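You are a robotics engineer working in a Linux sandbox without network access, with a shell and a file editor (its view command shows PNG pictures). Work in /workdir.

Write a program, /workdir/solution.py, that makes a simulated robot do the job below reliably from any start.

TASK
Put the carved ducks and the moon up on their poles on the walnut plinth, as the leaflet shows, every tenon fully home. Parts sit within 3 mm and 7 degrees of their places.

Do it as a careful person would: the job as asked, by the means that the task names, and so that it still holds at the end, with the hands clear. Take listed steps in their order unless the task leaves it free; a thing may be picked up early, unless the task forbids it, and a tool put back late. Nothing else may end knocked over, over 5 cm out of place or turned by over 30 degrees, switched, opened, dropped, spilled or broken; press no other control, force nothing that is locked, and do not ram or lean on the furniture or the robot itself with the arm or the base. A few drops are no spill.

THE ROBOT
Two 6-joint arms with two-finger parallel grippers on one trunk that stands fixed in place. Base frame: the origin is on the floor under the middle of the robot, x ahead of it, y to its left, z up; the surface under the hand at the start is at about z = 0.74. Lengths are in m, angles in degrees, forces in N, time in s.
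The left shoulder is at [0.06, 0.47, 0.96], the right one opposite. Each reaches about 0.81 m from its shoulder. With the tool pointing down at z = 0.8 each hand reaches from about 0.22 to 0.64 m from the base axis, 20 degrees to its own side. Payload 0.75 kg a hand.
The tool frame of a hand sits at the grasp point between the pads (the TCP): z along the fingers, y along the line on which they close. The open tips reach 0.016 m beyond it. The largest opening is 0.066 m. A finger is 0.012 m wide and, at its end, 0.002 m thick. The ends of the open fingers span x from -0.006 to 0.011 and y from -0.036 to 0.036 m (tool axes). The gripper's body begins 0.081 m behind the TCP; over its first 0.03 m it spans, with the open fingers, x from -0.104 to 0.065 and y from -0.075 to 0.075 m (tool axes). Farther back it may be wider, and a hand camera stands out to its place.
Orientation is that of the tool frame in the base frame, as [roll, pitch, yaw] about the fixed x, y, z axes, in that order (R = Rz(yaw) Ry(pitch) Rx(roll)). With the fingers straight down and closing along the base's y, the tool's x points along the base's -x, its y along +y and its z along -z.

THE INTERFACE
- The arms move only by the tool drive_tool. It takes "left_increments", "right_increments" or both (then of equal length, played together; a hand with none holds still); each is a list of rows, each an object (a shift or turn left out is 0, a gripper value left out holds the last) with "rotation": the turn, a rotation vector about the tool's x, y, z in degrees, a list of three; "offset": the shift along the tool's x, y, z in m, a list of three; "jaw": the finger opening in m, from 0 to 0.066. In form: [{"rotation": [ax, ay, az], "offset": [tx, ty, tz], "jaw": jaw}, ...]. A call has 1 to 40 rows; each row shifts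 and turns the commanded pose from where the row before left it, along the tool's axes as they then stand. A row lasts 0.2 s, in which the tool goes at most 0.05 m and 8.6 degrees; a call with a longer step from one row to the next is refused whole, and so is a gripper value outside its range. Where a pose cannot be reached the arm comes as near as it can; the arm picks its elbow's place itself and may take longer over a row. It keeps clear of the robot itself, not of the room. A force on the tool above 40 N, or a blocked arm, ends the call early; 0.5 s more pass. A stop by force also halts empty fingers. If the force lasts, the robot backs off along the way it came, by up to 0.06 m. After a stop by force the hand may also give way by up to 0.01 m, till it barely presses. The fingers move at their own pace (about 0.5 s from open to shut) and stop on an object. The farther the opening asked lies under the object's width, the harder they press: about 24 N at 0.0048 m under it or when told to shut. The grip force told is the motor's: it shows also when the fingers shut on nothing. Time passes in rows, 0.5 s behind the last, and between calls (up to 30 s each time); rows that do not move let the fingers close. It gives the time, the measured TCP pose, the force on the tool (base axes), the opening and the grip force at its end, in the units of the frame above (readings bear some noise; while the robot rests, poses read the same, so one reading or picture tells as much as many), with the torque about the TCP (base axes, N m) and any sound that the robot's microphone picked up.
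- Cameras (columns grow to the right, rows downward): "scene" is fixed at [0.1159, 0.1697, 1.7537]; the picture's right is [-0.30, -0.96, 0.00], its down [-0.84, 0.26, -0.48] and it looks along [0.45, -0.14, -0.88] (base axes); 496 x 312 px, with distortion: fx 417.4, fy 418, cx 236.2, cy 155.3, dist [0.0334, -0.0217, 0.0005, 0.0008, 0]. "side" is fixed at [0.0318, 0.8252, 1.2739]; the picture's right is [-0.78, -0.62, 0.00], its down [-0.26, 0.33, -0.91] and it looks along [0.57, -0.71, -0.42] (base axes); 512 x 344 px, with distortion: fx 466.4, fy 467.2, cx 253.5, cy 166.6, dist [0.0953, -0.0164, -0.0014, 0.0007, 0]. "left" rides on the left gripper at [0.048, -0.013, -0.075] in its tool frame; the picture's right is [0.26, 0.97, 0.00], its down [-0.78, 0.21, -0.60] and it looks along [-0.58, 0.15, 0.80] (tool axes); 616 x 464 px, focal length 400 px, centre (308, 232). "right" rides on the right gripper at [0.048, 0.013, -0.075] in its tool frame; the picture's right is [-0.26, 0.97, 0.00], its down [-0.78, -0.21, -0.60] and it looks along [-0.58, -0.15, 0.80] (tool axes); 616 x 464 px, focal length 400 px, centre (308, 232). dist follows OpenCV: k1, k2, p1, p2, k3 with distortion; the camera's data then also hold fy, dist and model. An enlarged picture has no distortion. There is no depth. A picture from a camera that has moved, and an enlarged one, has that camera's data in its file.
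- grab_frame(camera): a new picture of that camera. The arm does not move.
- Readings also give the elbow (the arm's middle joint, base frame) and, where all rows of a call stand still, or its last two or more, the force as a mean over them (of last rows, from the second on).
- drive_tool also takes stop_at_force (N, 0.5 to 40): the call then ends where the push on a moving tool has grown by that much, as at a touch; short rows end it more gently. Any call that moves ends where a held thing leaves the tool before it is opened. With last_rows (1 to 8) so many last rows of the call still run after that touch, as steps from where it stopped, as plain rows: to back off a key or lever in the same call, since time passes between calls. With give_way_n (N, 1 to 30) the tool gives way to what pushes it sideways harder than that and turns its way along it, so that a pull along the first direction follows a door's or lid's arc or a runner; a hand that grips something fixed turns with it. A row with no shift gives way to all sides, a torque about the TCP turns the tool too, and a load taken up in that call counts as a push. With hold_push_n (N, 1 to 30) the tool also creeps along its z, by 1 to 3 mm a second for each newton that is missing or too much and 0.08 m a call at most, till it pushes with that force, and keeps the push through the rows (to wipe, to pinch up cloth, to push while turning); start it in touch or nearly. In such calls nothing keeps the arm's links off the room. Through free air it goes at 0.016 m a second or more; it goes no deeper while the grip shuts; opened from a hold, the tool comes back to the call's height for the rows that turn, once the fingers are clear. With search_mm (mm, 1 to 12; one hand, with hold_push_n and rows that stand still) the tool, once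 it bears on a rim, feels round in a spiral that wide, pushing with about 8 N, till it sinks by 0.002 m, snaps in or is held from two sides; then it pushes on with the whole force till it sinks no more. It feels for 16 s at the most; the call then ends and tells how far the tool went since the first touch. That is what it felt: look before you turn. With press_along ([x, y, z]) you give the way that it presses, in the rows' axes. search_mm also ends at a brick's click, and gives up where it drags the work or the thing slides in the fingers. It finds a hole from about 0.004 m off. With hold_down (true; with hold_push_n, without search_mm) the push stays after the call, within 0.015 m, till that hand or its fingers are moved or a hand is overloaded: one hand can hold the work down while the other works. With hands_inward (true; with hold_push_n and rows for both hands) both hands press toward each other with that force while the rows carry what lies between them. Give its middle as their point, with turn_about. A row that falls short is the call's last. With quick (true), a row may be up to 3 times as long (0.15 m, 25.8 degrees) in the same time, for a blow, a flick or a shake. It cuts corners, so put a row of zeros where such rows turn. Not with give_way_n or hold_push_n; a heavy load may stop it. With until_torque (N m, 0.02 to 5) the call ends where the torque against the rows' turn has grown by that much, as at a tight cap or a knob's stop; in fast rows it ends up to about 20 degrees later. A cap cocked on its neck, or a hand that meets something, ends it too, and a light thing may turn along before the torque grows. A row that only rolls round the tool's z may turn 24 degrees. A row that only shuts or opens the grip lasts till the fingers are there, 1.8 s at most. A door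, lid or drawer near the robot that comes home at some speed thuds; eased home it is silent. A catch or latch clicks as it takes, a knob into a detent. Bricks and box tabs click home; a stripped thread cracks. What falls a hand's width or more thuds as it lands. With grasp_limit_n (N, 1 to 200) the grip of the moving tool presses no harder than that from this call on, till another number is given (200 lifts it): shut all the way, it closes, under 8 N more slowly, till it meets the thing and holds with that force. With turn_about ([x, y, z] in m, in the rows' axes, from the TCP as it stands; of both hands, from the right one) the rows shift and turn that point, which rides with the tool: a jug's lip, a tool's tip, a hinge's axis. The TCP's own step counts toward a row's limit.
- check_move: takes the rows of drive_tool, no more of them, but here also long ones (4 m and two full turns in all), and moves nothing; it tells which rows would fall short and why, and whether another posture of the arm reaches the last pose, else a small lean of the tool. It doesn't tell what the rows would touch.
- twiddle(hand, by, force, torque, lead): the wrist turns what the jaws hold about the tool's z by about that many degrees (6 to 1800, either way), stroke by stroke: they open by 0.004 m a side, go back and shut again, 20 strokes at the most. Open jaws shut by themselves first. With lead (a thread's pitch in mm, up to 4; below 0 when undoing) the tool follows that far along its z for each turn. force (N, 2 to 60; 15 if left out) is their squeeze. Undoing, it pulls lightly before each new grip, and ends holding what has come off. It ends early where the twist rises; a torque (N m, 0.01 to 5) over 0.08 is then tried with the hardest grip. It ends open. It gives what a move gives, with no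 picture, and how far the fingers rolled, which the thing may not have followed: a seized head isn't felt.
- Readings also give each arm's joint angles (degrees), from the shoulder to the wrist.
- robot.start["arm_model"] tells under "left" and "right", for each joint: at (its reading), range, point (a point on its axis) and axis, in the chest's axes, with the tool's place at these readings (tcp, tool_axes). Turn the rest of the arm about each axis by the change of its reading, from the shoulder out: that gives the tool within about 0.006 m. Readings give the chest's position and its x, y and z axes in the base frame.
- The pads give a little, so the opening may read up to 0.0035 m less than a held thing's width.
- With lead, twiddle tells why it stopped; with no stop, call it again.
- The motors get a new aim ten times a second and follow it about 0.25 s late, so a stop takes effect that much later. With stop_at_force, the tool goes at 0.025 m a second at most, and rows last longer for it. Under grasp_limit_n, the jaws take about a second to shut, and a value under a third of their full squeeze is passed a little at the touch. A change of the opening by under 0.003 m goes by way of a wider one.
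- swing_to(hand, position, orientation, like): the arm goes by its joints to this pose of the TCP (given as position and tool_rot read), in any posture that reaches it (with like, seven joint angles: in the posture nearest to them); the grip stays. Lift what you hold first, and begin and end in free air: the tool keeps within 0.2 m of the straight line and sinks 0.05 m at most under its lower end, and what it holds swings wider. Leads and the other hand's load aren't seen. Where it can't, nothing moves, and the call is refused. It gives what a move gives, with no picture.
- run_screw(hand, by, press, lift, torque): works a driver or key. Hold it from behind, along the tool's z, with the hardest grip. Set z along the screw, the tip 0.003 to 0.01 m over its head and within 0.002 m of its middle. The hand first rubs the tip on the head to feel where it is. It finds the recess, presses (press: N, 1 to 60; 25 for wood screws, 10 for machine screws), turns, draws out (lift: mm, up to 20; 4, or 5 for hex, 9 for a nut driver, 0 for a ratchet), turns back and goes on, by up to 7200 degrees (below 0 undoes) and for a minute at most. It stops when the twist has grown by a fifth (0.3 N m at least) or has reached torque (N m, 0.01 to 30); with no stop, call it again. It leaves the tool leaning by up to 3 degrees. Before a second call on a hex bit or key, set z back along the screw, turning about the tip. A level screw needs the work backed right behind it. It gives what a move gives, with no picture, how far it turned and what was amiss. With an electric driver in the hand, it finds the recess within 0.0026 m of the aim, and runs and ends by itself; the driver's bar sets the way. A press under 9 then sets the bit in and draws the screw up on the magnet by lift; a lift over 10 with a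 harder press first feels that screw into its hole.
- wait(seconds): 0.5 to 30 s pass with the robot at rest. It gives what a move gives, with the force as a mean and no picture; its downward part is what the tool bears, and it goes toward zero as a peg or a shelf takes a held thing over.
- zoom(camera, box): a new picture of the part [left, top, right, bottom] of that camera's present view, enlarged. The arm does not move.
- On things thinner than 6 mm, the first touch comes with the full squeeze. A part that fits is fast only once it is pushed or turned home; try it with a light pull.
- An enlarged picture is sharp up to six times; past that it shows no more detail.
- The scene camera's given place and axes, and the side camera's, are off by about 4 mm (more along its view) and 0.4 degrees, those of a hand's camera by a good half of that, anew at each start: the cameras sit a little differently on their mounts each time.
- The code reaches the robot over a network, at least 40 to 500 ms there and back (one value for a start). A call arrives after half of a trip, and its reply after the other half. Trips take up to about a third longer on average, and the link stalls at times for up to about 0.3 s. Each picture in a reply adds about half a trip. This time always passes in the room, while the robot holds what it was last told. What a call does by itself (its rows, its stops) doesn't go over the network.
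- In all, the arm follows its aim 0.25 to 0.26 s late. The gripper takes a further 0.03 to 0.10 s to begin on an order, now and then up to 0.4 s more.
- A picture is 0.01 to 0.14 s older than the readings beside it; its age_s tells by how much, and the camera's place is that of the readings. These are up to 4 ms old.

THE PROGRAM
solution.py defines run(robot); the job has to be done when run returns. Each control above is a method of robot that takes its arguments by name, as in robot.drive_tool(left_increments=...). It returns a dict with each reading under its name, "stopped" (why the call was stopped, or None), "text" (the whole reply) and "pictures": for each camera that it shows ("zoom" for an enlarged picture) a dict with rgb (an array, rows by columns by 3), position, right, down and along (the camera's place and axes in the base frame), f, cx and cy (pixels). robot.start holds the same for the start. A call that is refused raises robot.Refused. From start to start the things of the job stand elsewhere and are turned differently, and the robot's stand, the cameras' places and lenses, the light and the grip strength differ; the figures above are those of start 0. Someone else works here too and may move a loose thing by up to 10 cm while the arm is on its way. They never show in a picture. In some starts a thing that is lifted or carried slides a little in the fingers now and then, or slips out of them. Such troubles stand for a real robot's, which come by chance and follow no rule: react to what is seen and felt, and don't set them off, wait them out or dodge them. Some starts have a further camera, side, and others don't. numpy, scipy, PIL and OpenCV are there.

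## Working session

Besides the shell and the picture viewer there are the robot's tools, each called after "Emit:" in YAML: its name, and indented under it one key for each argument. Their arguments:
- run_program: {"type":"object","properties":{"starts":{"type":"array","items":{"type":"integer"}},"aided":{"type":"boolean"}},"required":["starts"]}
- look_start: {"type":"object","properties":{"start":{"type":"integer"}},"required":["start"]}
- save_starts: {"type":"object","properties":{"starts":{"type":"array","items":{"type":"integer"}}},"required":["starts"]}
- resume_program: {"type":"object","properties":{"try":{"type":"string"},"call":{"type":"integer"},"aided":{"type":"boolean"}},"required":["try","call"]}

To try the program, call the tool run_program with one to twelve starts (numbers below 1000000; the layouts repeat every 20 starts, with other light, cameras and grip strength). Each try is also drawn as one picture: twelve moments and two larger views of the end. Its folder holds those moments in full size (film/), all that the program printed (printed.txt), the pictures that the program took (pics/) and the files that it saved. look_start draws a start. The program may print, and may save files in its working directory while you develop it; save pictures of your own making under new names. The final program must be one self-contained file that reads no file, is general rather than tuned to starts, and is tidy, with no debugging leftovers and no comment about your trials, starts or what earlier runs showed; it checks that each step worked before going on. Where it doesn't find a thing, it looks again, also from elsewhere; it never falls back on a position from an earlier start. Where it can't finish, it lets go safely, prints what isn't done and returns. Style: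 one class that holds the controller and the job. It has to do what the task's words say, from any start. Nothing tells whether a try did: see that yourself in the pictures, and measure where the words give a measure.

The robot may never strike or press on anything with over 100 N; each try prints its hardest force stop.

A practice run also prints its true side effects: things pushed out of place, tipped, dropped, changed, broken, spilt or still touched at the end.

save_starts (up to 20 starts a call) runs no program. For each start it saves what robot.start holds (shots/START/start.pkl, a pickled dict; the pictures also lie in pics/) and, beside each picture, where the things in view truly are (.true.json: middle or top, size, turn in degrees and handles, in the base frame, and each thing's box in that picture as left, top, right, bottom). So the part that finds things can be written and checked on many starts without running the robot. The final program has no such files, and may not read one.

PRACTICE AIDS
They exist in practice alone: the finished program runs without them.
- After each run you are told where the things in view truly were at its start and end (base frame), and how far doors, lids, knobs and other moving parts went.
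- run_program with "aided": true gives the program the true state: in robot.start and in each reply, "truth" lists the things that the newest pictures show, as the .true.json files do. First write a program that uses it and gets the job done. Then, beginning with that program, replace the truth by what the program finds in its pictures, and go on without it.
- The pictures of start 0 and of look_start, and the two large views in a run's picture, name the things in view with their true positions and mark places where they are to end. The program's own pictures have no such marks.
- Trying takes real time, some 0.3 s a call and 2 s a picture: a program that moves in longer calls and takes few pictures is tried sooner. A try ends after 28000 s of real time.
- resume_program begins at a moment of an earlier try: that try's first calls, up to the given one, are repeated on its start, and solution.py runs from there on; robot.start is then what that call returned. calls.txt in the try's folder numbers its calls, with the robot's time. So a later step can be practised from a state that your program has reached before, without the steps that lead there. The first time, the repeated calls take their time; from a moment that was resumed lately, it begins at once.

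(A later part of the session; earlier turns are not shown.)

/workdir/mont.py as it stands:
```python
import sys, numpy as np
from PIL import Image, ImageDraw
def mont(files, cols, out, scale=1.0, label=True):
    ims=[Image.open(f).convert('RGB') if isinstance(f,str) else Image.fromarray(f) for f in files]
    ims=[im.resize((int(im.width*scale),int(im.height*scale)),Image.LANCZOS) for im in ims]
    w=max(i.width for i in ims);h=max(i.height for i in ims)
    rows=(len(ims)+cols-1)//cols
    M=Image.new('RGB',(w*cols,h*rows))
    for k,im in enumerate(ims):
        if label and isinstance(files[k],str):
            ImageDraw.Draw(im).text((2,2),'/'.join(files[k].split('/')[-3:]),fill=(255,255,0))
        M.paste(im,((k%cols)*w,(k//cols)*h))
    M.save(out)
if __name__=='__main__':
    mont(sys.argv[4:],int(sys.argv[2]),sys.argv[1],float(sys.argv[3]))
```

Emit:
run_program:
  starts: [0]

```text
start 0: the program ran to its end; ended at 52 s after 52 calls; force stops 0; side effects: none; picture: runs/003_start0/film.png
truly, at the start (base frame, m): walnut plinth middle [0.546, 0.125, 0.758], turned -85.0 degrees; shortest pole middle [0.51, 0.345, 0.787], turned -90.0 degrees; cherry duck body middle [0.587, -0.11, 0.767], turned -90.0 degrees; cherry duck head middle [0.523, -0.216, 0.781], turned -90.0 degrees; short pole middle [0.51, 0.475, 0.8], turned -90.0 degrees; black duck body middle [0.459, -0.11, 0.767], turned -90.0 degrees; black duck head middle [0.651, -0.216, 0.781], turned -90.0 degrees; middle pole middle [0.51, 0.41, 0.812], turned -90.0 degrees; pale duck body middle [0.523, -0.11, 0.767], turned -90.0 degrees; pale duck head middle [0.459, -0.216, 0.781], turned -90.0 degrees; long pole middle [0.61, 0.475, 0.825], turned -90.0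 degrees; walnut duck body middle [0.651, -0.11, 0.767], turned -90.0 degrees; walnut duck head middle [0.587, -0.216, 0.781], turned -90.0 degrees; longest pole middle [0.61, 0.41, 0.837], turned -90.0 degrees; gilded moon middle [0.61, 0.345, 0.789], turned -90.0 degrees; duck board middle [0.555, -0.155, 0.751], turned -90.0 degrees
truly, at the end (base frame, m): walnut plinth middle [0.546, 0.125, 0.758], turned -85.0 degrees; shortest pole middle [0.51, 0.345, 0.787], turned -90.0 degrees; cherry duck body middle [0.587, -0.11, 0.767], turned -90.0 degrees; cherry duck head middle [0.523, -0.216, 0.781], turned -90.0 degrees; short pole middle [0.51, 0.475, 0.8], turned -90.0 degrees; black duck body middle [0.459, -0.11, 0.767], turned -90.0 degrees; black duck head middle [0.651, -0.216, 0.781], turned -90.0 degrees; middle pole middle [0.51, 0.41, 0.812], turned -90.0 degrees; pale duck body middle [0.523, -0.11, 0.767], turned -90.0 degrees; pale duck head middle [0.459, -0.216, 0.781], turned -90.0 degrees; long pole middle [0.61, 0.475, 0.825], turned -90.0 degrees; walnut duck body middle [0.651, -0.11, 0.767], turned -90.0 degrees; walnut duck head middle [0.587, -0.216, 0.781], turned -90.0 degrees; longest pole middle [0.61, 0.41, 0.837], turned -90.0 degrees; gilded moon middle [0.61, 0.345, 0.789], turned -90.0 degrees; pole board middle [0.56, 0.41, 0.757], turned -90.0 degrees
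, 0.0, 82.0, 0.1, 80.0, 50.7] [5.8, -6.9, 1.6] None []
z+1 38.2 [0.3392, 0.1233, 0.9626] [178.9, -1.0, 179.7] [51.1, 19.6, 0.0, 82.1, 0.2, 79.9, 50.7] [3.7, -3.6, 1.2] None []
z+1 39.2 [0.3392, 0.1233, 0.9614] [179.0, -1.0, 179.7] [51.1, 19.6, 0.0, 82.3, 0.2, 79.6, 50.7] [4.0, -5.4, 1.0] None []
ry 40.2 [0.3387, 0.1232, 0.9614] [179.0, -1.1, 179.7] [51.1, 19.6, 0.0, 82.3, 0.3, 79.7, 50.7] [2.0, -3.0, 0.8] None []
ry 41.2 [0.3363, 0.1239, 0.9618] [178.8, -1.8, 179.8] [51.1, 19.5, 0.0, 82.3, 0.7, 80.3, 50.7] [-2.1, 3.1, -2.1] None []
ry 42.2 [0.3359, 0.124, 0.9619] [178.7, -2.0, 179.8] [51.1, 19.5, 0.0, 82.2, 0.8, 80.5, 50.7] [-3.0, 3.0, -2.7] None []
ry 43.3 [0.3348, 0.1243, 0.9627] [179.1, -2.7, 179.8] [50.8, 19.5, 0.0, 82.1, 1.6, 80.8, 50.3] [-5.5, 4.9, -1.2] None []
ry 44.2 [0.3343, 0.124, 0.9636] [179.1, -3.2, 179.7] [50.7, 19.6, 0.0, 81.8, 2.0, 81.3, 50.0] [-6.5, 5.1, -2.3] None []
ry 45.2 [0.3349, 0.1242, 0.9646] [179.1, -3.7, 179.7] [50.5, 19.9, 0.0, 81.2, 2.3, 82.0, 49.8] [-6.3, 5.8, -0.8] None []
left hand would fall short: row 1 (row 1: the arm is stretched; short by 0.335 m and 0.0 degrees; no clear posture reaches the last pose from here) ['stopped', 'text', 'left hand would fall short', 'pictures']
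jaw 47.0 [0.3349, 0.1245, 0.9649] [179.0, -3.8, 179.7] [50.5, 19.9, 0.0, 81.1, 2.3, 82.2, 49.7] [-6.2, 7.1, -2.4] None []
taken ['stopped', 'text', 'taken', 'pictures'] 1.1547653675079346
3.08 times; it has an f, cx and cy of its own ['stopped', 'text', '3.08 times; it has an f, cx and cy of its own', 'pictures']
swing 49.9 [0.4473, 0.1996, 0.9367] [178.2, 43.4, 178.7] [47.6, 11.3, 0.0, 111.1, -54.4, 39.5, 84.9] [5.1, -6.1, -0.1] None []
time_s: 49.9
left_position: [0.4473, 0.1996, 0.9367]
left_tool_rot: [178.2, 43.4, 178.7]
left_contact_force: [5.1, -6.1, -0.1]
left_torque: [0.08, 0.05, -0.02]
left_grip_width: 0.016
left_finger_force: 0.2
left_joint angles: [47.6, 11.3, 0.0, 111.1, -54.4, 39.5, 84.9]
left_elbow: [0.1412, 0.38, 1.2421]
right_position: [0.3697, -0.193, 0.9881]
right_tool_rot: [-179.1, -1.0, -179.7]
right_contact_force: [0.3, -0.5, -0.3]
right_torque: [0.0, -0.02, -0.02]
right_grip_width: 0.0658
right_finger_force: 0.1
right_joint angles: [41.8, 12.8, 0.0, 87.1, 0.1, 81.5, 41.4]
right_elbow: [0.154, -0.3901, 1.2379]
chest position: [-0.0, 0.0, 0.96]
chest axes: [[1.0, 0.0, 0.0], [0.0, 1.0, 0.0], [0.0, 0.0, 1.0]]
zero 51.7 [0.4472, 0.1997, 0.937] [178.2, 43.5, 178.5] [47.6, 11.2, 0.0, 111.2, -54.5, 39.4, 84.9] [4.7, -6.0, -1.1] None []
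```

```bash
cd /workdir; d=$(ls -d runs/* | tail -1); cat $d/printed.txt; ls $d/pics; head -5 $d/calls.txt
```

```text
start 0.0 [0.3456, 0.0713, 0.9616] [178.9, -0.7, 179.7] [54.4, 28.8, 0.0, 67.5, 0.0, 85.0, 54.1] [-0.3, -0.6, 0.5] None ['scene', 'right', 'left', 'side']
zero 1.1 [0.3453, 0.0714, 0.9617] [178.9, -0.8, 179.7] [54.4, 28.8, 0.0, 67.5, 0.1, 85.1, 54.1] [-2.8, 3.9, -1.3] None []
time_s: 1.1
left_position: [0.3453, 0.0714, 0.9617]
left_tool_rot: [178.9, -0.8, 179.7]
left_contact_force: [-2.8, 3.9, -1.3]
left_mean force: [-2.88, 3.67, -1.74]
left_torque: [-0.04, -0.09, 0.05]
left_grip_width: 0.0659
left_finger_force: 0.0
left_joint angles: [54.4, 28.8, 0.0, 67.5, 0.1, 85.1, 54.1]
left_elbow: [0.1767, 0.3108, 1.196]
right_position: [0.3693, -0.1933, 0.9879]
right_tool_rot: [-179.1, -1.0, -179.7]
right_contact_force: [-1.3, -2.2, -1.2]
right_mean force: [-2.27, -2.03, -0.69]
right_torque: [0.01, -0.07, 0.01]
right_grip_width: 0.0658
right_finger_force: 0.1
right_joint angles: [41.8, 12.7, 0.0, 87.2, 0.0, 81.4, 41.5]
right_elbow: [0.154, -0.3901, 1.2379]
left joints allow a turn about the tool's z of: [230.0, -120.0]
chest position: [-0.0, 0.0, 0.96]
chest axes: [[1.0, 0.0, 0.0], [0.0, 1.0, 0.0], [0.0, 0.0, 1.0]]
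['stopped', 'text', 'time_s', 'left_position', 'left_tool_rot', 'left_contact_force', 'left_mean force', 'left_torque', 'left_grip_width', 'left_finger_force', 'left_joint angles', 'left_elbow', 'right_position', 'right_tool_rot', 'right_contact_force', 'right_mean force', 'right_torque', 'right_grip_width', 'right_finger_force', 'right_joint angles', 'right_elbow', "left joints allow a turn about the tool's z of", 'chest position', 'chest axes', 'pictures']
0.6819314956665039
zero 2.1 [0.3453, 0.0713, 0.9618] [178.9, -0.8, 179.7] [54.4, 28.8, 0.0, 67.5, 0.1, 85.1, 54.1] [-2.9, 4.1, -1.7] None []
zero 3.1 [0.3453, 0.0713, 0.9618] [178.9, -0.8, 179.7] [54.4, 28.8, 0.0, 67.5, 0.1, 85.1, 54.1] [-2.4, 3.0, -1.7] None []
zero 4.1 [0.3454, 0.0712, 0.9619] [178.9, -0.8, 179.7] [54.4, 28.8, 0.0, 67.5, 0.1, 85.1, 54.1] [-2.3, 4.0, -1.4] None []
y+60 5.5 [0.3458, 0.1289, 0.9591] [178.7, -1.2, 179.9] [50.0, 19.9, 0.0, 82.2, 0.1, 79.7, 49.8] [4.7, -7.7, 0.7] None []
wait 7.3 [0.3455, 0.1294, 0.9589] [178.7, -1.2, 179.8] [50.0, 19.8, 0.0, 82.5, 0.1, 79.6, 49.8] [5.1, -7.2, -0.1] None []
time_s: 7.3
left_position: [0.3455, 0.1294, 0.9589]
left_tool_rot: [178.7, -1.2, 179.8]
left_contact_force: [5.1, -7.2, -0.1]
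left_mean force: [5.75, -7.37, 0.36]
left_torque: [0.09, 0.01, 0.08]
left_grip_width: 0.0659
left_finger_force: 0.1
left_joint angles: [50.0, 19.8, 0.0, 82.5, 0.1, 79.6, 49.8]
left_elbow: [0.1631, 0.3502, 1.2214]
right_position: [0.3694, -0.1932, 0.9881]
right_tool_rot: [-179.1, -1.0, -179.7]
right_contact_force: [-0.8, -1.7, -0.1]
right_mean force: [-1.33, -1.38, -0.52]
right_torque: [0.0, -0.08, -0.01]
right_grip_width: 0.0658
right_finger_force: 0.1
right_joint angles: [41.8, 12.8, 0.0, 87.2, 0.0, 81.4, 41.4]
right_elbow: [0.154, -0.3901, 1.2379]
chest position: [-0.0, 0.0, 0.96]
chest axes: [[1.0, 0.0, 0.0], [0.0, 1.0, 0.0], [0.0, 0.0, 1.0]]
y-1 8.3 [0.3453, 0.1293, 0.9591] [178.7, -1.2, 179.8] [50.0, 19.7, 0.0, 82.5, 0.1, 79.6, 49.7] [2.9, -4.0, -0.5] None []
y-1 9.3 [0.3454, 0.1293, 0.9592] [178.7, -1.2, 179.8] [50.0, 19.7, 0.0, 82.5, 0.1, 79.6, 49.7] [1.8, -2.3, -1.8] None []
y-1 10.3 [0.3454, 0.1293, 0.9594] [178.7, -1.2, 179.8] [50.0, 19.7, 0.0, 82.4, 0.1, 79.6, 49.7] [-1.5, 0.5, -1.8] None []
y-1 11.3 [0.3456, 0.1294, 0.9599] [178.7, -1.2, 179.8] [50.0, 19.7, 0.0, 82.4, 0.1, 79.7, 49.7] [-3.2, 2.7, -2.7] None []
y-1 12.3 [0.346, 0.1286, 0.9609] [178.8, -1.1, 179.8] [50.0, 19.7, 0.0, 82.1, 0.1, 79.8, 49.7] [-2.4, 5.2, -3.2] None []
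y-1 13.3 [0.3459, 0.1283, 0.9611] [178.9, -1.1, 179.8] [50.0, 19.7, 0.0, 82.1, 0.1, 79.8, 49.7] [-1.9, 4.2, -1.8] None []
y-1 14.3 [0.346, 0.127, 0.9632] [179.0, -0.9, 179.7] [50.1, 19.7, 0.0, 81.7, 0.1, 79.9, 49.7] [-4.3, 6.4, -1.7] None []
y-1 15.2 [0.3465, 0.1257, 0.964] [179.1, -0.8, 179.7] [50.2, 19.9, 0.0, 81.3, 0.1, 80.1, 49.8] [-4.7, 6.9, -2.1] None []
x+1 16.2 [0.3465, 0.1256, 0.9641] [179.1, -0.8, 179.7] [50.2, 19.9, 0.0, 81.3, 0.1, 80.1, 49.8] [-1.0, 1.8, -0.3] None []
x+1 17.2 [0.3459, 0.1248, 0.9639] [179.2, -0.8, 179.7] [50.3, 19.9, 0.0, 81.3, 0.1, 80.0, 49.9] [2.0, -0.4, 1.0] None []
x+1 18.2 [0.3452, 0.1239, 0.9639] [179.2, -0.8, 179.6] [50.5, 19.9, 0.0, 81.3, 0.1, 79.9, 50.0] [3.5, -2.7, 1.8] None []
x+1 19.2 [0.3445, 0.124, 0.9633] [179.2, -0.8, 179.7] [50.5, 19.9, 0.0, 81.5, 0.1, 79.8, 50.1] [4.8, -3.6, 2.1] None []
x+1 20.2 [0.344, 0.1238, 0.9626] [179.1, -0.9, 179.7] [50.6, 19.9, 0.0, 81.6, 0.1, 79.8, 50.2] [4.7, -4.1, 0.8] None []
x+1 21.2 [0.3421, 0.124, 0.9617] [178.9, -1.0, 179.7] [50.8, 19.9, 0.0, 81.8, 0.1, 79.8, 50.4] [4.5, -4.6, 1.1] None []
x+1 22.2 [0.3412, 0.1238, 0.9609] [178.9, -1.1, 179.7] [50.9, 19.8, 0.0, 82.0, 0.1, 79.7, 50.4] [5.6, -5.6, 1.0] None []
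x+1 23.2 [0.3406, 0.1239, 0.9597] [178.9, -1.1, 179.7] [50.9, 19.8, 0.0, 82.2, 0.1, 79.6, 50.5] [5.7, -5.9, 1.3] None []
z-1 24.1 [0.3403, 0.1239, 0.9596] [178.8, -1.1, 179.7] [51.0, 19.8, 0.0, 82.2, 0.1, 79.6, 50.6] [3.1, -3.1, -1.2] None []
z-1 25.1 [0.3398, 0.1242, 0.9598] [178.7, -1.2, 179.7] [51.0, 19.8, 0.0, 82.2, 0.1, 79.8, 50.6] [2.2, -3.3, -2.3] None []
z-1 26.1 [0.3394, 0.1245, 0.96] [178.6, -1.3, 179.7] [51.0, 19.8, 0.0, 82.2, 0.1, 79.9, 50.6] [3.7, -2.5, -1.7] None []
z-1 27.1 [0.339, 0.1252, 0.9602] [178.4, -1.4, 179.7] [51.0, 19.8, 0.0, 82.2, 0.1, 80.2, 50.6] [1.7, -1.9, -2.3] None []
z-1 28.1 [0.3382, 0.1253, 0.9606] [178.3, -1.5, 179.7] [51.0, 19.8, 0.0, 82.2, 0.1, 80.4, 50.6] [0.8, -0.3, -2.8] None []
z-1 29.1 [0.3383, 0.1253, 0.962] [178.3, -1.5, 179.7] [51.0, 19.7, 0.0, 81.9, 0.1, 80.7, 50.6] [0.6, 2.6, -3.8] None []
z-1 30.1 [0.3383, 0.1252, 0.9623] [178.3, -1.5, 179.7] [51.0, 19.7, 0.0, 81.9, 0.1, 80.7, 50.6] [1.8, -0.2, -2.6] None []
z-1 31.1 [0.3382, 0.1255, 0.9626] [178.2, -1.6, 179.7] [51.1, 19.7, 0.0, 81.8, 0.1, 80.9, 50.6] [1.1, 1.1, -3.1] None []
z+1 32.1 [0.3382, 0.1254, 0.9629] [178.2, -1.6, 179.7] [51.1, 19.7, 0.0, 81.8, 0.1, 80.9, 50.7] [0.4, -1.1, -2.4] None []
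z+1 33.1 [0.3383, 0.1251, 0.9631] [178.3, -1.5, 179.7] [51.1, 19.7, 0.0, 81.8, 0.1, 80.8, 50.7] [2.0, -2.1, -1.4] None []
z+1 34.1 [0.339, 0.1241, 0.9634] [178.6, -1.3, 179.7] [51.1, 19.6, 0.0, 81.8, 0.1, 80.5, 50.7] [5.2, -5.7, -1.0] None []
z+1 35.0 [0.3393, 0.1236, 0.9635] [178.7, -1.2, 179.7] [51.1, 19.6, 0.0, 81.8, 0.1, 80.3, 50.7] [6.1, -6.5, 0.1] None []
z+1 36.1 [0.3394, 0.1236, 0.9633] [178.8, -1.1, 179.7] [51.1, 19.6, 0.0, 81.8, 0.1, 80.2, 50.7] [4.5, -5.2, 0.4] None []
z+1 37.1 [0.3391, 0.1236, 0.9627] [178.8, -1.1, 179.7] [51.1, 19.6, 0.0, 82.0, 0.1, 80.0, 50.7] [5.8, -6.9, 1.6] None []
z+1 38.2 [0.3392, 0.1233, 0.9626] [178.9, -1.0, 179.7] [51.1, 19.6, 0.0, 82.1, 0.2, 79.9, 50.7] [3.7, -3.6, 1.2] None []
z+1 39.2 [0.3392, 0.1233, 0.9614] [179.0, -1.0, 179.7] [51.1, 19.6, 0.0, 82.3, 0.2, 79.6, 50.7] [4.0, -5.4, 1.0] None []
ry 40.2 [0.3387, 0.1232, 0.9614] [179.0, -1.1, 179.7] [51.1, 19.6, 0.0, 82.3, 0.3, 79.7, 50.7] [2.0, -3.0, 0.8] None []
ry 41.2 [0.3363, 0.1239, 0.9618] [178.8, -1.8, 179.8] [51.1, 19.5, 0.0, 82.3, 0.7, 80.3, 50.7] [-2.1, 3.1, -2.1] None []
ry 42.2 [0.3359, 0.124, 0.9619] [178.7, -2.0, 179.8] [51.1, 19.5, 0.0, 82.2, 0.8, 80.5, 50.7] [-3.0, 3.0, -2.7] None []
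ry 43.3 [0.3348, 0.1243, 0.9627] [179.1, -2.7, 179.8] [50.8, 19.5, 0.0, 82.1, 1.6, 80.8, 50.3] [-5.5, 4.9, -1.2] None []
ry 44.2 [0.3343, 0.124, 0.9636] [179.1, -3.2, 179.7] [50.7, 19.6, 0.0, 81.8, 2.0, 81.3, 50.0] [-6.5, 5.1, -2.3] None []
ry 45.2 [0.3349, 0.1242, 0.9646] [179.1, -3.7, 179.7] [50.5, 19.9, 0.0, 81.2, 2.3, 82.0, 49.8] [-6.3, 5.8, -0.8] None []
left hand would fall short: row 1 (row 1: the arm is stretched; short by 0.335 m and 0.0 degrees; no clear posture reaches the last pose from here) ['stopped', 'text', 'left hand would fall short', 'pictures']
jaw 47.0 [0.3349, 0.1245, 0.9649] [179.0, -3.8, 179.7] [50.5, 19.9, 0.0, 81.1, 2.3, 82.2, 49.7] [-6.2, 7.1, -2.4] None []
taken ['stopped', 'text', 'taken', 'pictures'] 1.1547653675079346
3.08 times; it has an f, cx and cy of its own ['stopped', 'text', '3.08 times; it has an f, cx and cy of its own', 'pictures']
swing 49.9 [0.4473, 0.1996, 0.9367] [178.2, 43.4, 178.7] [47.6, 11.3, 0.0, 111.1, -54.4, 39.5, 84.9] [5.1, -6.1, -0.1] None []
time_s: 49.9
left_position: [0.4473, 0.1996, 0.9367]
left_tool_rot: [178.2, 43.4, 178.7]
left_contact_force: [5.1, -6.1, -0.1]
left_torque: [0.08, 0.05, -0.02]
left_grip_width: 0.016
left_finger_force: 0.2
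left_joint angles: [47.6, 11.3, 0.0, 111.1, -54.4, 39.5, 84.9]
left_elbow: [0.1412, 0.38, 1.2421]
right_position: [0.3697, -0.193, 0.9881]
right_tool_rot: [-179.1, -1.0, -179.7]
right_contact_force: [0.3, -0.5, -0.3]
right_torque: [0.0, -0.02, -0.02]
right_grip_width: 0.0658
right_finger_force: 0.1
right_joint angles: [41.8, 12.8, 0.0, 87.1, 0.1, 81.5, 41.4]
right_elbow: [0.154, -0.3901, 1.2379]
chest position: [-0.0, 0.0, 0.96]
chest axes: [[1.0, 0.0, 0.0], [0.0, 1.0, 0.0], [0.0, 0.0, 1.0]]
zero 51.7 [0.4472, 0.1997, 0.937] [178.2, 43.5, 178.5] [47.6, 11.2, 0.0, 111.2, -54.5, 39.4, 84.9] [4.7, -6.0, -1.1] None []
000_left.json
000_left.png
000_right.json
000_right.png
000_scene.json
000_scene.png
000_side.json
000_side.png
055_left.json
055_left.png
056_zoom.json
056_zoom.png
058_left.json
058_left.png
059_side.json
059_side.png
1 1.1 s drive_tool
2 2.1 s drive_tool
3 3.1 s drive_tool
4 4.1 s drive_tool
5 5.5 s drive_tool
```

```bash
cd /workdir; d=runs/003_start0/pics; python3 mont.py tmp/a.png 2 1.0 $d/055_left.png $d/056_zoom.png $d/058_left.png $d/059_side.png
```

```text
(no output)
```

View /workdir/tmp/a.png

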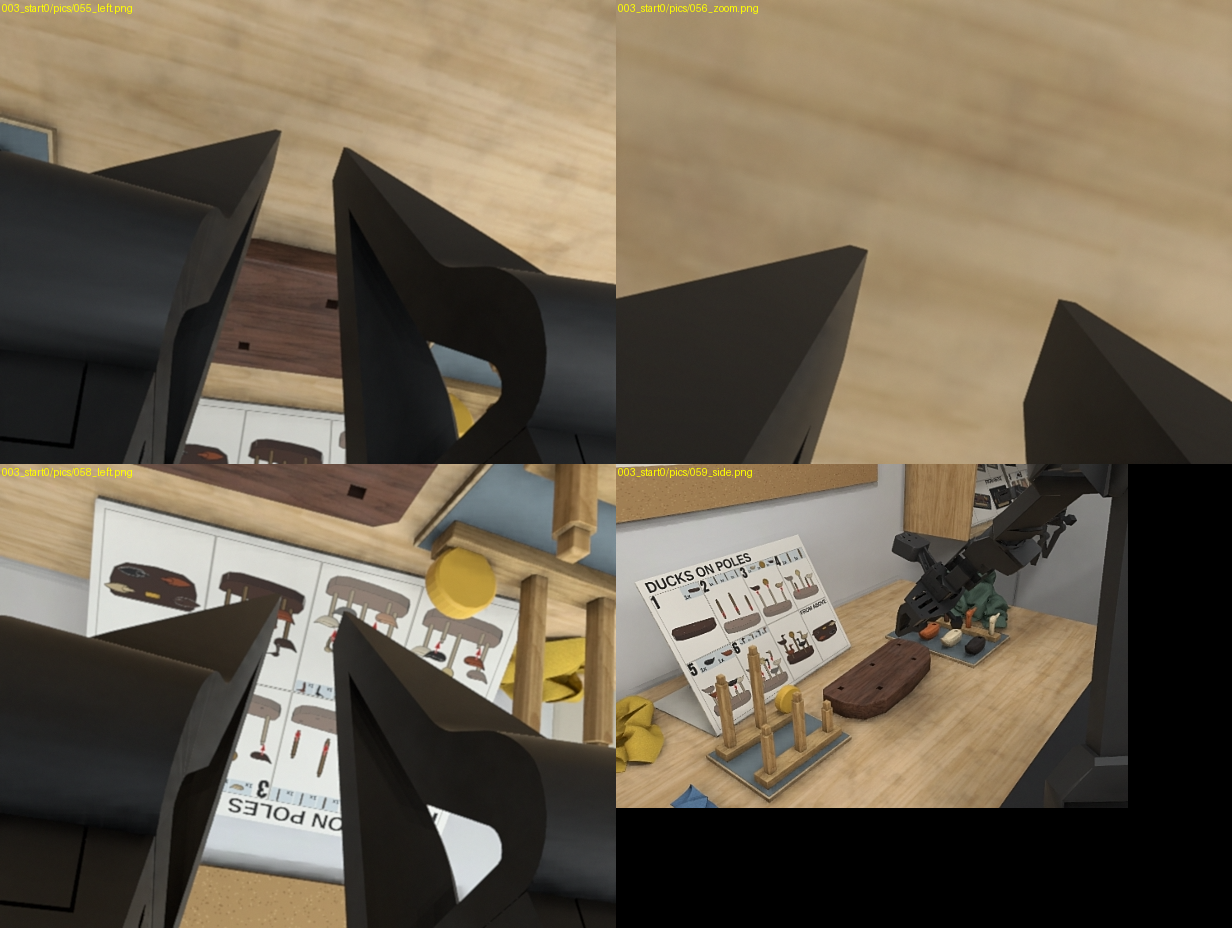

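```bash
cd /workdir; cat > kin.py <<'EOF'
import numpy as np
from scipy.spatial.transform import Rotation as Ro
D=np.pi/180
SIGN={'left':-1,'right':1}
SH={'left':np.array([0.06,0.47,0.96]),'right':np.array([0.06,-0.47,0.96])}
L1=np.hypot(.3,.06); A1=np.arctan2(.06,.3); L2=.3; L3=.2
LIM=np.array([[-175,175],[-104,70],[2,178],[-175,175],[-105,126],[-175,175]])*D
def Rx(a): c,s=np.cos(a),np.sin(a); return np.array([[1,0,0],[0,c,-s],[0,s,c]])
def Ry(a): c,s=np.cos(a),np.sin(a); return np.array([[c,0,s],[0,1,0],[-s,0,c]])
def Rz(a): c,s=np.cos(a),np.sin(a); return np.array([[c,-s,0],[s,c,0],[0,0,1]])
def T(R=None,p=None):
    M=np.eye(4)
    if R is not None: M[:3,:3]=R
    if p is not None: M[:3,3]=p
    return M
def inv(M): return T(M[:3,:3].T,-M[:3,:3].T@M[:3,3])
def ap(M,P): return np.asarray(P)@M[:3,:3].T+M[:3,3]
def rv(R): return Ro.from_matrix(R).as_rotvec()
def ex(v): return Ro.from_rotvec(v).as_matrix()
def rpy(R): return Ro.from_matrix(R).as_euler('xyz',degrees=True)
def fk(h,q):
    s=SIGN[h]; R1=Rz(s*q[0])
    el=SH[h]+R1@Ry(q[1]+A1)[:,2]*L1
    R3=R1@Ry(q[1]+q[2]); w=el+R3[:,2]*L2
    R=R3@Rz(s*q[3])@Ry(q[4])@Rz(s*q[5])
    return T(R,w+R[:,2]*L3)
def ik(h,M,flip=False):
    s=SIGN[h]; R=M[:3,:3]; w=M[:3,3]-R[:,2]*L3-SH[h]
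    d=np.linalg.norm(w)
    if d>L1+L2-1e-4: return None
    az=np.arctan2(w[1],w[0]); r=np.hypot(w[0],w[1])
    b=np.arccos((d*d-L1*L1-L2*L2)/(2*L1*L2))
    up=np.arctan2(r,w[2])-np.arctan2(L2*np.sin(b),L1+L2*np.cos(b))
    q2=up-A1; q3=up+b-q2
    W=(Rz(az)@Ry(q2+q3)).T@R
    q5=np.arccos(np.clip(W[2,2],-1,1)); q4=np.arctan2(W[1,2],W[0,2]); q6=np.arctan2(W[2,1],-W[2,0])
    if flip: q5=-q5; q4=(q4+2*np.pi)%(2*np.pi)-np.pi; q6=(q6+2*np.pi)%(2*np.pi)-np.pi
    return np.array([s*az,q2,q3,s*q4,q5,s*q6])
def toolR(az,tilt,roll=0,side=0):
    "fingers lean by tilt from straight down toward azimuth az; roll 0 has the camera on the underside"
    return Rz(az*D)@Ry(np.pi-tilt*D)@Rx(side*D)@Rz(roll*D)
def cam_mount(h):
    s=SIGN[h]
    al=np.array([-0.58,-0.155*s,0.80]); al/=np.linalg.norm(al)
    rt=np.array([-0.2588*s,0.9659,0]); rt-=al*(rt@al); rt/=np.linalg.norm(rt)
    return T(np.c_[rt,np.cross(al,rt),al],[0.048,0.013*s,-0.075])
def read_pose(r,h): return T(Ro.from_euler('xyz',r[h+'_tool_rot'],degrees=True).as_matrix(),r[h+'_position'])
def read_q(r,h): return np.delete(np.array(r[h+'_joint angles']),2)*D
def pic_pose(p): 
    R=np.c_[p['right'],p['down'],p['along']]; u,_,vt=np.linalg.svd(R); return T(u@vt,p['position'])
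if __name__=='__main__':
    import pickle
    np.set_printoptions(precision=4,suppress=True)
    for h in ('left','right'):
        ms=[]
        for i in range(20):
            s=pickle.load(open(f'shots/{i}/start.pkl','rb'))
            M=read_pose(s,h); q=read_q(s,h)
            E=inv(M)@fk(h,q)
            if i<3: print(h,E[:3,3]*1000,rv(E[:3,:3])/D,(ik(h,M)-q)/D)
            C=inv(M)@pic_pose(s['pictures'][h]); ms.append(np.r_[C[:3,3],C[:3,:3].T.ravel()])
        print(np.mean(ms,0),np.std(ms,0)); print(cam_mount(h))
EOF
python3 kin.py
```

```text
left [-0.0876 -0.3423  0.4745] [ 0.047   0.0624 -0.0058] [ 0.0166 -0.0819  0.0434 -0.078   0.04    0.0175]
left [-0.7937  0.4156 -0.1015] [-0.0624  0.0098  0.1327] [-0.0448 -0.1416  0.1949  0.058  -0.0274  0.0746]
left [ 0.1266 -0.2111  0.4834] [-0.0136  0.0485  0.0927] [-0.0151 -0.0565 -0.0056 -0.0308  0.0219  0.08  ]
[ 0.0478 -0.0127 -0.0744  0.2558  0.9667 -0.0002 -0.7758  0.2052 -0.5967
 -0.5768  0.1529  0.8024] [0.0005 0.0005 0.0002 0.0009 0.0002 0.001  0.0005 0.0009 0.0007 0.0007
 0.001  0.0006]
[[ 0.2586 -0.7726 -0.5799  0.048 ]
 [ 0.966   0.207   0.155  -0.013 ]
 [ 0.0003 -0.6002  0.7998 -0.075 ]
 [ 0.      0.      0.      1.    ]]
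right [-0.4922  0.2611 -0.0466] [-0.1049 -0.0012  0.0063] [ 0.0549 -0.0551  0.0861 -0.0774  0.0395  0.0603]
right [-0.0234  0.3994 -0.284 ] [-0.0469  0.0391  0.0078] [-0.0128 -0.05    0.1147 -0.0613 -0.0654 -0.0186]
right [-0.2574  0.2855  0.3882] [-0.0019  0.0811 -0.0969] [ 0.0198 -0.1146  0.0736 -0.0534 -0.0198  0.1152]
[ 0.0476  0.0126 -0.0752 -0.256   0.9667 -0.     -0.7758 -0.2055 -0.5966
 -0.5768 -0.1527  0.8025] [0.0004 0.0003 0.0002 0.0008 0.0002 0.0009 0.0006 0.0008 0.0007 0.0008
 0.0009 0.0005]
[[-0.2586 -0.7726 -0.5799  0.048 ]
 [ 0.966  -0.207  -0.155   0.013 ]
 [-0.0003 -0.6002  0.7998 -0.075 ]
 [ 0.      0.      0.      1.    ]]
```

```bash
cd /workdir; cat > dev.py <<'EOF'
import numpy as np, pickle, cv2
from kin import *
np.set_printoptions(precision=4,suppress=True,linewidth=200)
class Dev:
    def __init__(s,robot):
        s.robot=robot; s.r=robot.start; s.log=[]
    def pose(s,h): return read_pose(s.r,h)
    def rows(s,A,B,step=0.03,turn=7):
        n=int(max(1,np.ceil(np.linalg.norm(B[:3,3]-A[:3,3])/step),np.ceil(np.linalg.norm(rv(A[:3,:3].T@B[:3,:3]))/D/turn)))
        w=rv(A[:3,:3].T@B[:3,:3]); out=[]; P=A
        for i in range(1,n+1):
            Q=T(A[:3,:3]@ex(w*i/n),A[:3,3]+(B[:3,3]-A[:3,3])*i/n); E=inv(P)@Q; P=Q
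            out.append({'offset':E[:3,3].tolist(),'rotation':(rv(E[:3,:3])/D).tolist()})
        return out
    def drive(s,h,rows,**kw):
        s.r=s.robot.drive_tool(**{h+'_increments':rows},**kw)
        if s.r['stopped']: print('STOP',s.r['stopped'])
        return s.r
    def go(s,h,M,it=1,step=0.03,**kw):
        for i in range(it): s.drive(h,s.rows(s.pose(h),M,step),**kw)
    def swing(s,h,M,**kw):
        s.r=s.robot.swing_to(hand=h,position=M[:3,3].tolist(),orientation=rpy(M[:3,:3]).tolist(),**kw)
    def jaw(s,h,w,**kw): s.drive(h,[{'jaw':w}],**kw)
    def keep(s,tag,p,r):
        p=dict(p); p['tag']=tag; p['read']={k:v for k,v in s.r.items() if k not in('pictures','text')}; p['truth']=r.get('truth')
        s.log.append(p); print('pic',len(s.log)-1,tag); return p
    def grab(s,cam,tag=''):
        r=s.robot.grab_frame(camera=cam); return s.keep(tag+' '+cam,r['pictures'][cam],r)
    def zoom(s,cam,pt,z,tag='',base=None):
        p=base or s.robot.start['pictures'][cam]
        if cam in SIGN and base is None: C=s.pose(cam)@cam_mount(cam)
        else: C=pic_pose(p)
        c=ap(inv(C),pt); u=p['f']*c[0]/c[2]+p['cx']; v=p['f']*c[1]/c[2]+p['cy']; H,W=p['rgb'].shape[:2]
        w,h=W/z/2,H/z/2; u=np.clip(u,w,W-w); v=np.clip(v,h,H-h)
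        r=s.robot.zoom(camera=cam,box=[int(u-w),int(v-h),int(u+w),int(v+h)]); return s.keep(tag+' z'+cam,r['pictures']['zoom'],r)
    def save(s,name='log.pkl'): pickle.dump(s.log,open(name,'wb'))
def look(h,target,dist,R,px=(0,-0.2)):
    "tool pose with rotation R whose camera sees target at dist in direction px"
    C=cam_mount(h); d=np.array([px[0],px[1],1.]); d/=np.linalg.norm(d)
    return T(R,np.array(target)-R@ap(C,d*dist))
EOF
cat > plan1.py <<'EOF'
from dev import *
L=[('left',[0.546,0.125,0.777],0.34,toolR(0,-15),[[0.546,0.21,0.777],[0.546,0.04,0.777]],2),
('left',[0.546,0.125,0.777],0.30,toolR(-20,25),[[0.546,0.21,0.777],[0.546,0.04,0.777]],2),
('left',[0.56,0.41,0.8],0.33,toolR(0,-10),[[0.51,0.345,0.82],[0.61,0.345,0.79]],4),
('left',[0.51,0.345,0.8],0.17,toolR(-10,45),[[0.51,0.345,0.8],[0.61,0.345,0.79]],2),
('left',[0.56,0.41,0.82],0.3,toolR(0,35),[[0.51,0.345,0.8],[0.61,0.345,0.79]],3),
('right',[0.5,-0.155,0.77],0.3,toolR(0,-20),[[0.523,-0.11,0.77],[0.459,-0.22,0.8],[0.587,-0.11,0.77]],3.5),
('right',[0.5,-0.155,0.77],0.25,toolR(0,15),[[0.523,-0.11,0.77],[0.459,-0.22,0.79],[0.587,-0.11,0.77]],3),
('right',[0.459,-0.17,0.78],0.2,toolR(0,50),[[0.459,-0.11,0.77],[0.459,-0.22,0.79]],2),
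('right',[0.523,-0.155,0.78],0.26,toolR(60,10),[[0.523,-0.11,0.77],[0.459,-0.22,0.79],[0.523,-0.22,0.79]],3),
]
if __name__=='__main__':
    for h,t,d,R,_,_ in L:
        M=look(h,t,d,R); q=ik(h,M); print(h,M[:3,3],(M@cam_mount(h))[:3,3],None if q is None else (q/D).round())
EOF
python3 plan1.py
```

```text
left [0.5153 0.1001 1.0251] [0.4884 0.0871 1.1099] None
left [0.3957 0.158  0.9217] [0.3205 0.1715 0.9694] [ 48.  11. 107. -17.  41.  39.]
left [0.5104 0.3863 1.0348] [0.4761 0.3733 1.117 ] [ 10.  28.  55.   2. 107.  10.]
left [0.4385 0.3516 0.8392] [0.3506 0.3539 0.8583] [  21.   10.  141. -153.   18.  162.]
left [0.3846 0.3896 0.936 ] [0.3023 0.3766 0.9699] [ 21. -16. 140. -28.  26.  43.]
right [ 0.4944 -0.1346  0.9802] [ 0.475  -0.1216  1.0671] None
right [ 0.4067 -0.1402  0.9008] [ 0.3409 -0.1272  0.9608] [ 48.  22.  92. -13.  57.  55.]
right [ 0.3555 -0.1607  0.8206] [ 0.2672 -0.1477  0.8321] [ 65.  26. 123. -85.  44. 137.]
right [ 0.4656 -0.2226  0.9266] [ 0.4242 -0.2683  0.9921] [ 29.  20.  88.   6.  63. -33.]
```

```bash
cd /workdir; cat > plan1.py <<'EOF'
from dev import *
L=[
('left',[0.546,0.125,0.777],0.30,toolR(-20,20),[[0.546,0.21,0.777],[0.546,0.04,0.777]],2),
('left',[0.56,0.41,0.8],0.33,toolR(0,-10),[[0.51,0.345,0.82],[0.61,0.345,0.79]],4),
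('left',[0.56,0.41,0.82],0.3,toolR(0,30),[[0.51,0.345,0.8],[0.61,0.345,0.79]],3),
('left',[0.51,0.345,0.8],0.19,toolR(-25,40),[[0.51,0.345,0.8],[0.61,0.345,0.79]],2),
('left',[0.546,0.125,0.777],0.36,toolR(-30,35,180),[[0.546,0.21,0.777],[0.546,0.04,0.777]],2),
('right',[0.5,-0.155,0.77],0.25,toolR(0,15),[[0.523,-0.11,0.77],[0.459,-0.22,0.79],[0.587,-0.11,0.77]],3),
('right',[0.459,-0.17,0.78],0.2,toolR(0,50),[[0.459,-0.11,0.77],[0.459,-0.22,0.79]],2),
('right',[0.523,-0.155,0.78],0.26,toolR(60,10),[[0.523,-0.11,0.77],[0.459,-0.22,0.79],[0.523,-0.22,0.79]],3),
('right',[0.523,-0.155,0.77],0.3,toolR(35,35,180),[[0.523,-0.11,0.77],[0.459,-0.22,0.8],[0.587,-0.11,0.77]],3),
]
if __name__=='__main__':
    for h,t,d,R,_,_ in L:
        M=look(h,t,d,R); q=ik(h,M); print(h,M[:3,3],(M@cam_mount(h))[:3,3],None if q is None else (q/D).round())
EOF
python3 plan1.py
cat > solution.py <<'EOF'
import sys; sys.path.insert(0,'/workdir')
from dev import *
from plan1 import L
def run(robot):
    d=Dev(robot)
    last='left'
    for i,(h,t,dist,R,zs,z) in enumerate(L):
        M=look(h,t,dist,R)
        if h!=last:
            d.swing('left',T(toolR(0,0),[0.3,0.35,1.0])); last=h
        try:
            if i in(4,8): d.swing(h,T(toolR(0,0),[0.33,-0.25*SIGN[h],1.02]))
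            d.swing(h,M)
        except robot.Refused as e:
            print('refused',i,e); continue
        d.go(h,M)
        p=d.grab(h,f'v{i}')
        for pt in zs: d.zoom(h,pt,z,f'v{i}',p)
    d.swing('right',T(toolR(0,0),[0.3,-0.35,1.0]))
    for c in('scene','side'):
        for pt,z in(([0.546,0.125,0.777],3),([0.51,0.345,0.8],6),([0.523,-0.11,0.77],6),([0.49,-0.216,0.79],6),([0.61,0.345,0.79],6)):
            d.zoom(c,pt,z)
    d.save()
EOF
```

```text
left [0.408  0.1535 0.9344] [0.3371 0.1655 0.9885] [ 46.  14.  98. -11.  50.  32.]
left [0.5104 0.3863 1.0348] [0.4761 0.3733 1.117 ] [ 10.  28.  55.   2. 107.  10.]
left [0.3954 0.3896 0.9508] [0.3163 0.3766 0.9918] [ 19. -14. 132. -17.  34.  30.]
left [0.4287 0.3739 0.8537] [0.3462 0.398  0.8803] [   9.    5.  141.  113.   11. -126.]
left [0.508  0.1782 1.0402] [0.5113 0.1913 1.1291] [  34.   12.   85.   -3.   48. -175.]
right [ 0.4067 -0.1402  0.9008] [ 0.3409 -0.1272  0.9608] [ 48.  22.  92. -13.  57.  55.]
right [ 0.3555 -0.1607  0.8206] [ 0.2672 -0.1477  0.8321] [ 65.  26. 123. -85.  44. 137.]
right [ 0.4656 -0.2226  0.9266] [ 0.4242 -0.2683  0.9921] [ 29.  20.  88.   6.  63. -33.]
right [ 0.4946 -0.1998  0.9745] [ 0.499  -0.2126  1.0634] [ 31.  11.  99.   4.  35. 173.]
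```

Emit:
run_program:
  starts: [0]
  aided: true

```text
start 0: the program ran to its end; ended at 59 s after 62 calls; force stops 0; side effects: none; picture: runs/004_start0/film.png
truly, at the start (base frame, m): walnut plinth middle [0.546, 0.125, 0.758], turned -85.0 degrees; shortest pole middle [0.51, 0.345, 0.787], turned -90.0 degrees; cherry duck body middle [0.587, -0.11, 0.767], turned -90.0 degrees; cherry duck head middle [0.523, -0.216, 0.781], turned -90.0 degrees; short pole middle [0.51, 0.475, 0.8], turned -90.0 degrees; black duck body middle [0.459, -0.11, 0.767], turned -90.0 degrees; black duck head middle [0.651, -0.216, 0.781], turned -90.0 degrees; middle pole middle [0.51, 0.41, 0.812], turned -90.0 degrees; pale duck body middle [0.523, -0.11, 0.767], turned -90.0 degrees; pale duck head middle [0.459, -0.216, 0.781], turned -90.0 degrees; long pole middle [0.61, 0.475, 0.825], turned -90.0 degrees; walnut duck body middle [0.651, -0.11, 0.767], turned -90.0 degrees; walnut duck head middle [0.587, -0.216, 0.781], turned -90.0 degrees; longest pole middle [0.61, 0.41, 0.837], turned -90.0 degrees; gilded moon middle [0.61, 0.345, 0.789], turned -90.0 degrees; duck board middle [0.555, -0.155, 0.751], turned -90.0 degrees
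truly, at the end (base frame, m): walnut plinth middle [0.546, 0.125, 0.758], turned -85.0 degrees; shortest pole middle [0.51, 0.345, 0.787], turned -90.0 degrees; cherry duck body middle [0.587, -0.11, 0.767], turned -90.0 degrees; cherry duck head middle [0.523, -0.216, 0.781], turned -90.0 degrees; short pole middle [0.51, 0.475, 0.8], turned -90.0 degrees; black duck body middle [0.459, -0.11, 0.767], turned -90.0 degrees; black duck head middle [0.651, -0.216, 0.781], turned -90.0 degrees; middle pole middle [0.51, 0.41, 0.812], turned -90.0 degrees; pale duck body middle [0.523, -0.11, 0.767], turned -90.0 degrees; pale duck head middle [0.459, -0.216, 0.781], turned -90.0 degrees; long pole middle [0.61, 0.475, 0.825], turned -90.0 degrees; walnut duck body middle [0.651, -0.11, 0.767], turned -90.0 degrees; walnut duck head middle [0.587, -0.216, 0.781], turned -90.0 degrees; longest pole middle [0.61, 0.41, 0.837], turned -90.0 degrees; gilded moon middle [0.61, 0.345, 0.789], turned -90.0 degrees; pole board middle [0.56, 0.41, 0.757], turned -90.0 degrees
pic 0 v0 left
pic 1 v0 zleft
pic 2 v0 zleft
pic 3 v1 left
pic 4 v1 zleft
pic 5 v1 zleft
pic 6 v2 left
pic 7 v2 zleft
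pic 8 v2 zleft
pic 9 v3 left
pic 10 v3 zleft
pic 11 v3 zleft
pic 12 v4 left
pic 13 v4 zleft
pic 14 v4 zleft
pic 15 v5 right
pic 16 v5 zright
pic 17 v5 zright
pic 18 v5 zright
pic 19 v6 right
pic 20 v6 zright
pic 21 v6 zright
pic 22 v7 right
pic 23 v7 zright
pic 24 v7 zright
pic 25 v7 zright
pic 26 v8 right
pic 27 v8 zright
pic 28 v8 zright
pic 29 v8 zright
pic 30  zscene
pic 31  zscene
pic 32  zscene
pic 33  zscene
pic 34  zscene
pic 35  zside
pic 36  zside
pic 37  zside
pic 38  zside
pic 39  zside
```

```bash
cd /workdir; ls runs/004_start0; cat > show.py <<'EOF'
import sys,pickle,numpy as np,cv2,glob
from mont import mont
def load(run):
    return pickle.load(open(glob.glob(f'runs/{int(run):03d}_*/log.pkl')[0],'rb'))
if __name__=='__main__':
    L=load(sys.argv[1]); ims=[]
    for k in sys.argv[4:]:
        im=L[int(k)]['rgb'].copy(); cv2.putText(im,k+' '+L[int(k)]['tag'],(4,14),0,0.5,(255,255,0)); ims.append(im)
    mont(ims,int(sys.argv[2]),'tmp/a.png',float(sys.argv[3]))
EOF
python3 show.py 4 3 1 0 3 4 5 7 10 11 12 13
```

```text
calls.txt
film
film.png
log.pkl
pics
printed.txt
solution.py
```

View /workdir/tmp/a.png

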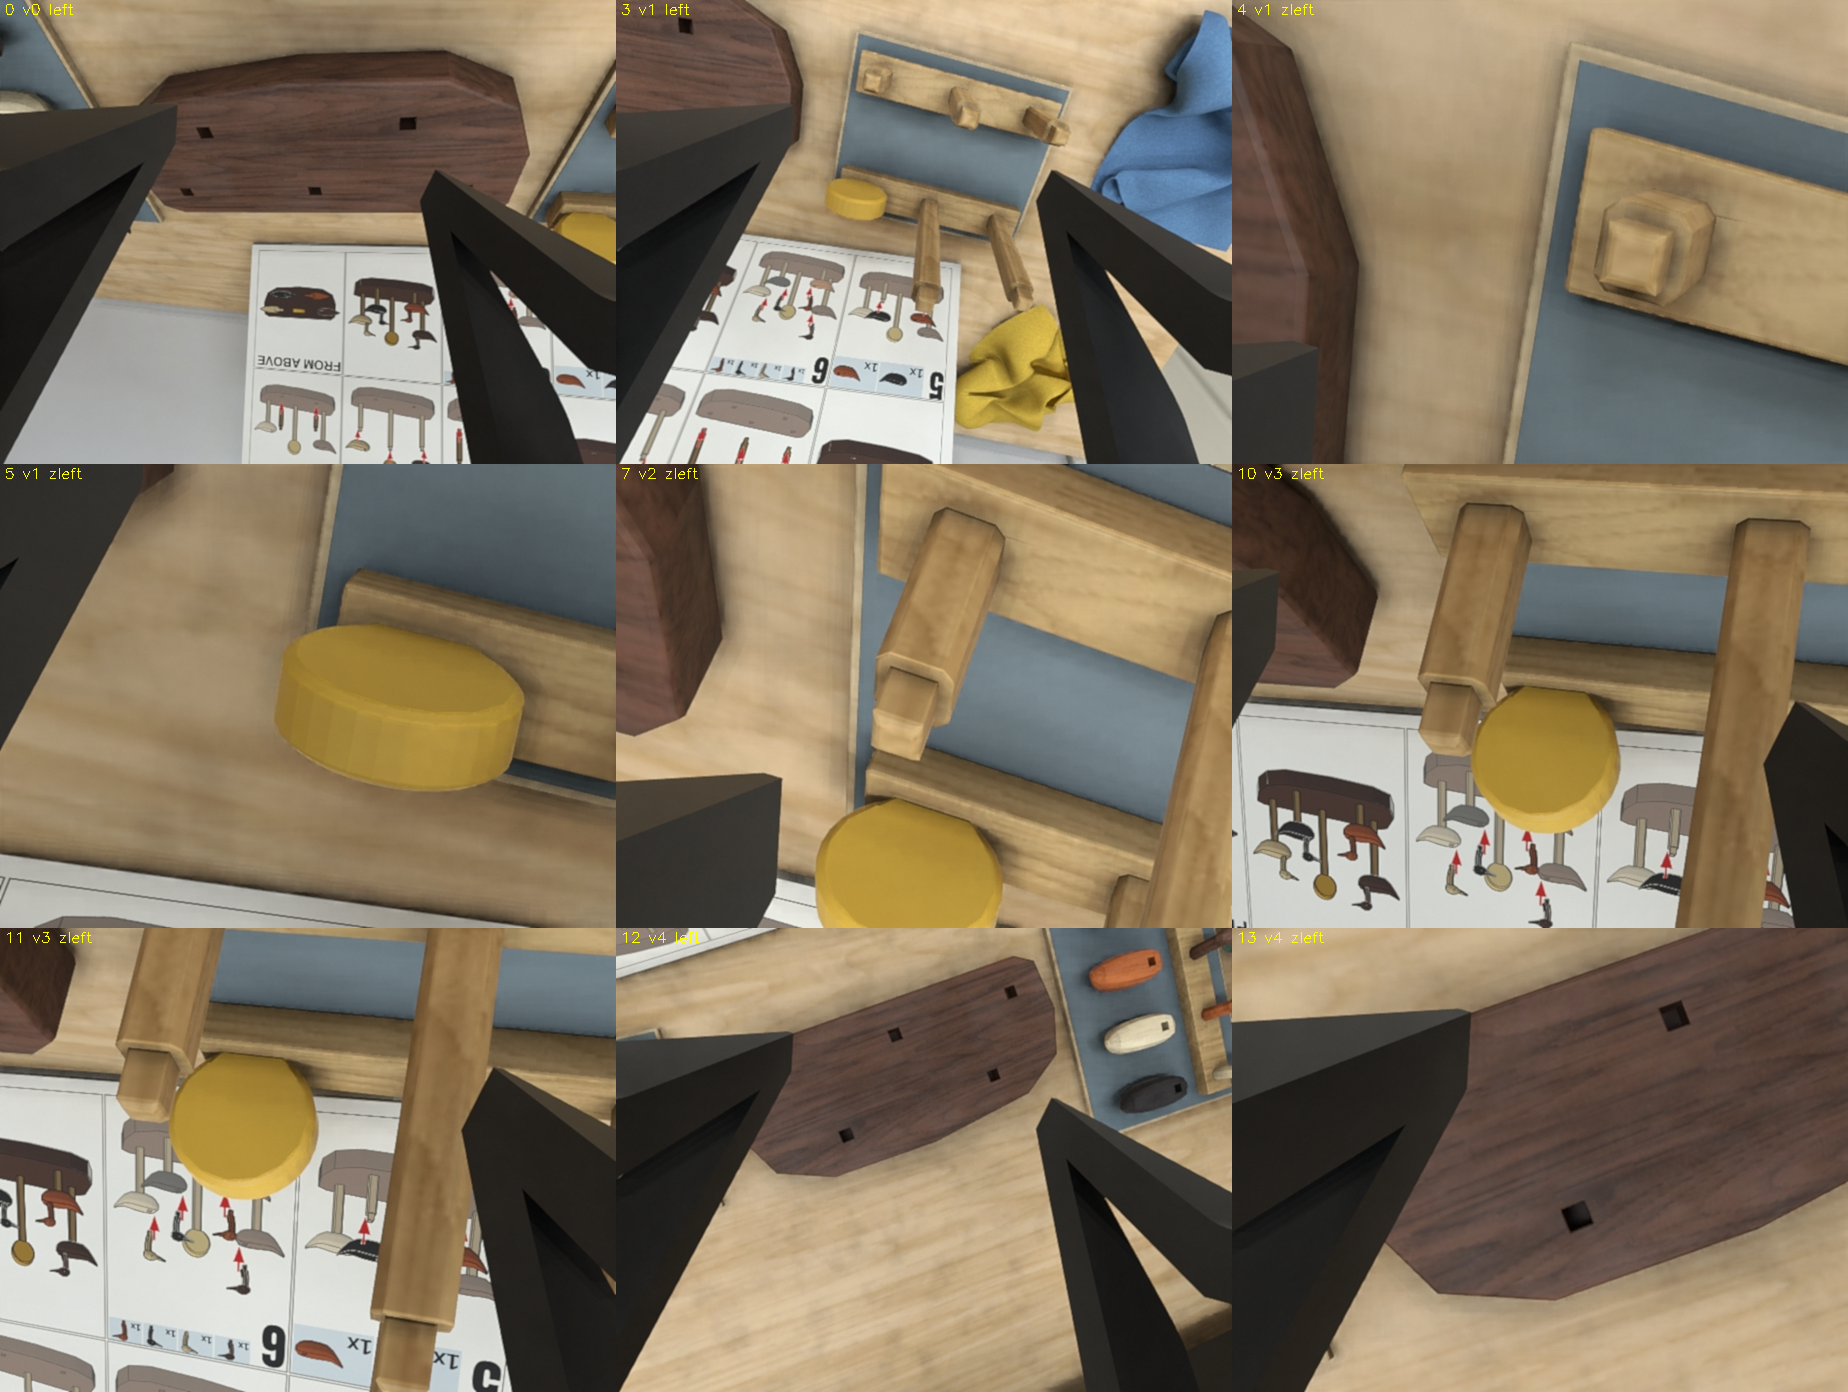

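```bash
cd /workdir; python3 show.py 4 3 1 16 17 20 21 23 24 27 28 37 
```

```text
(no output)
```

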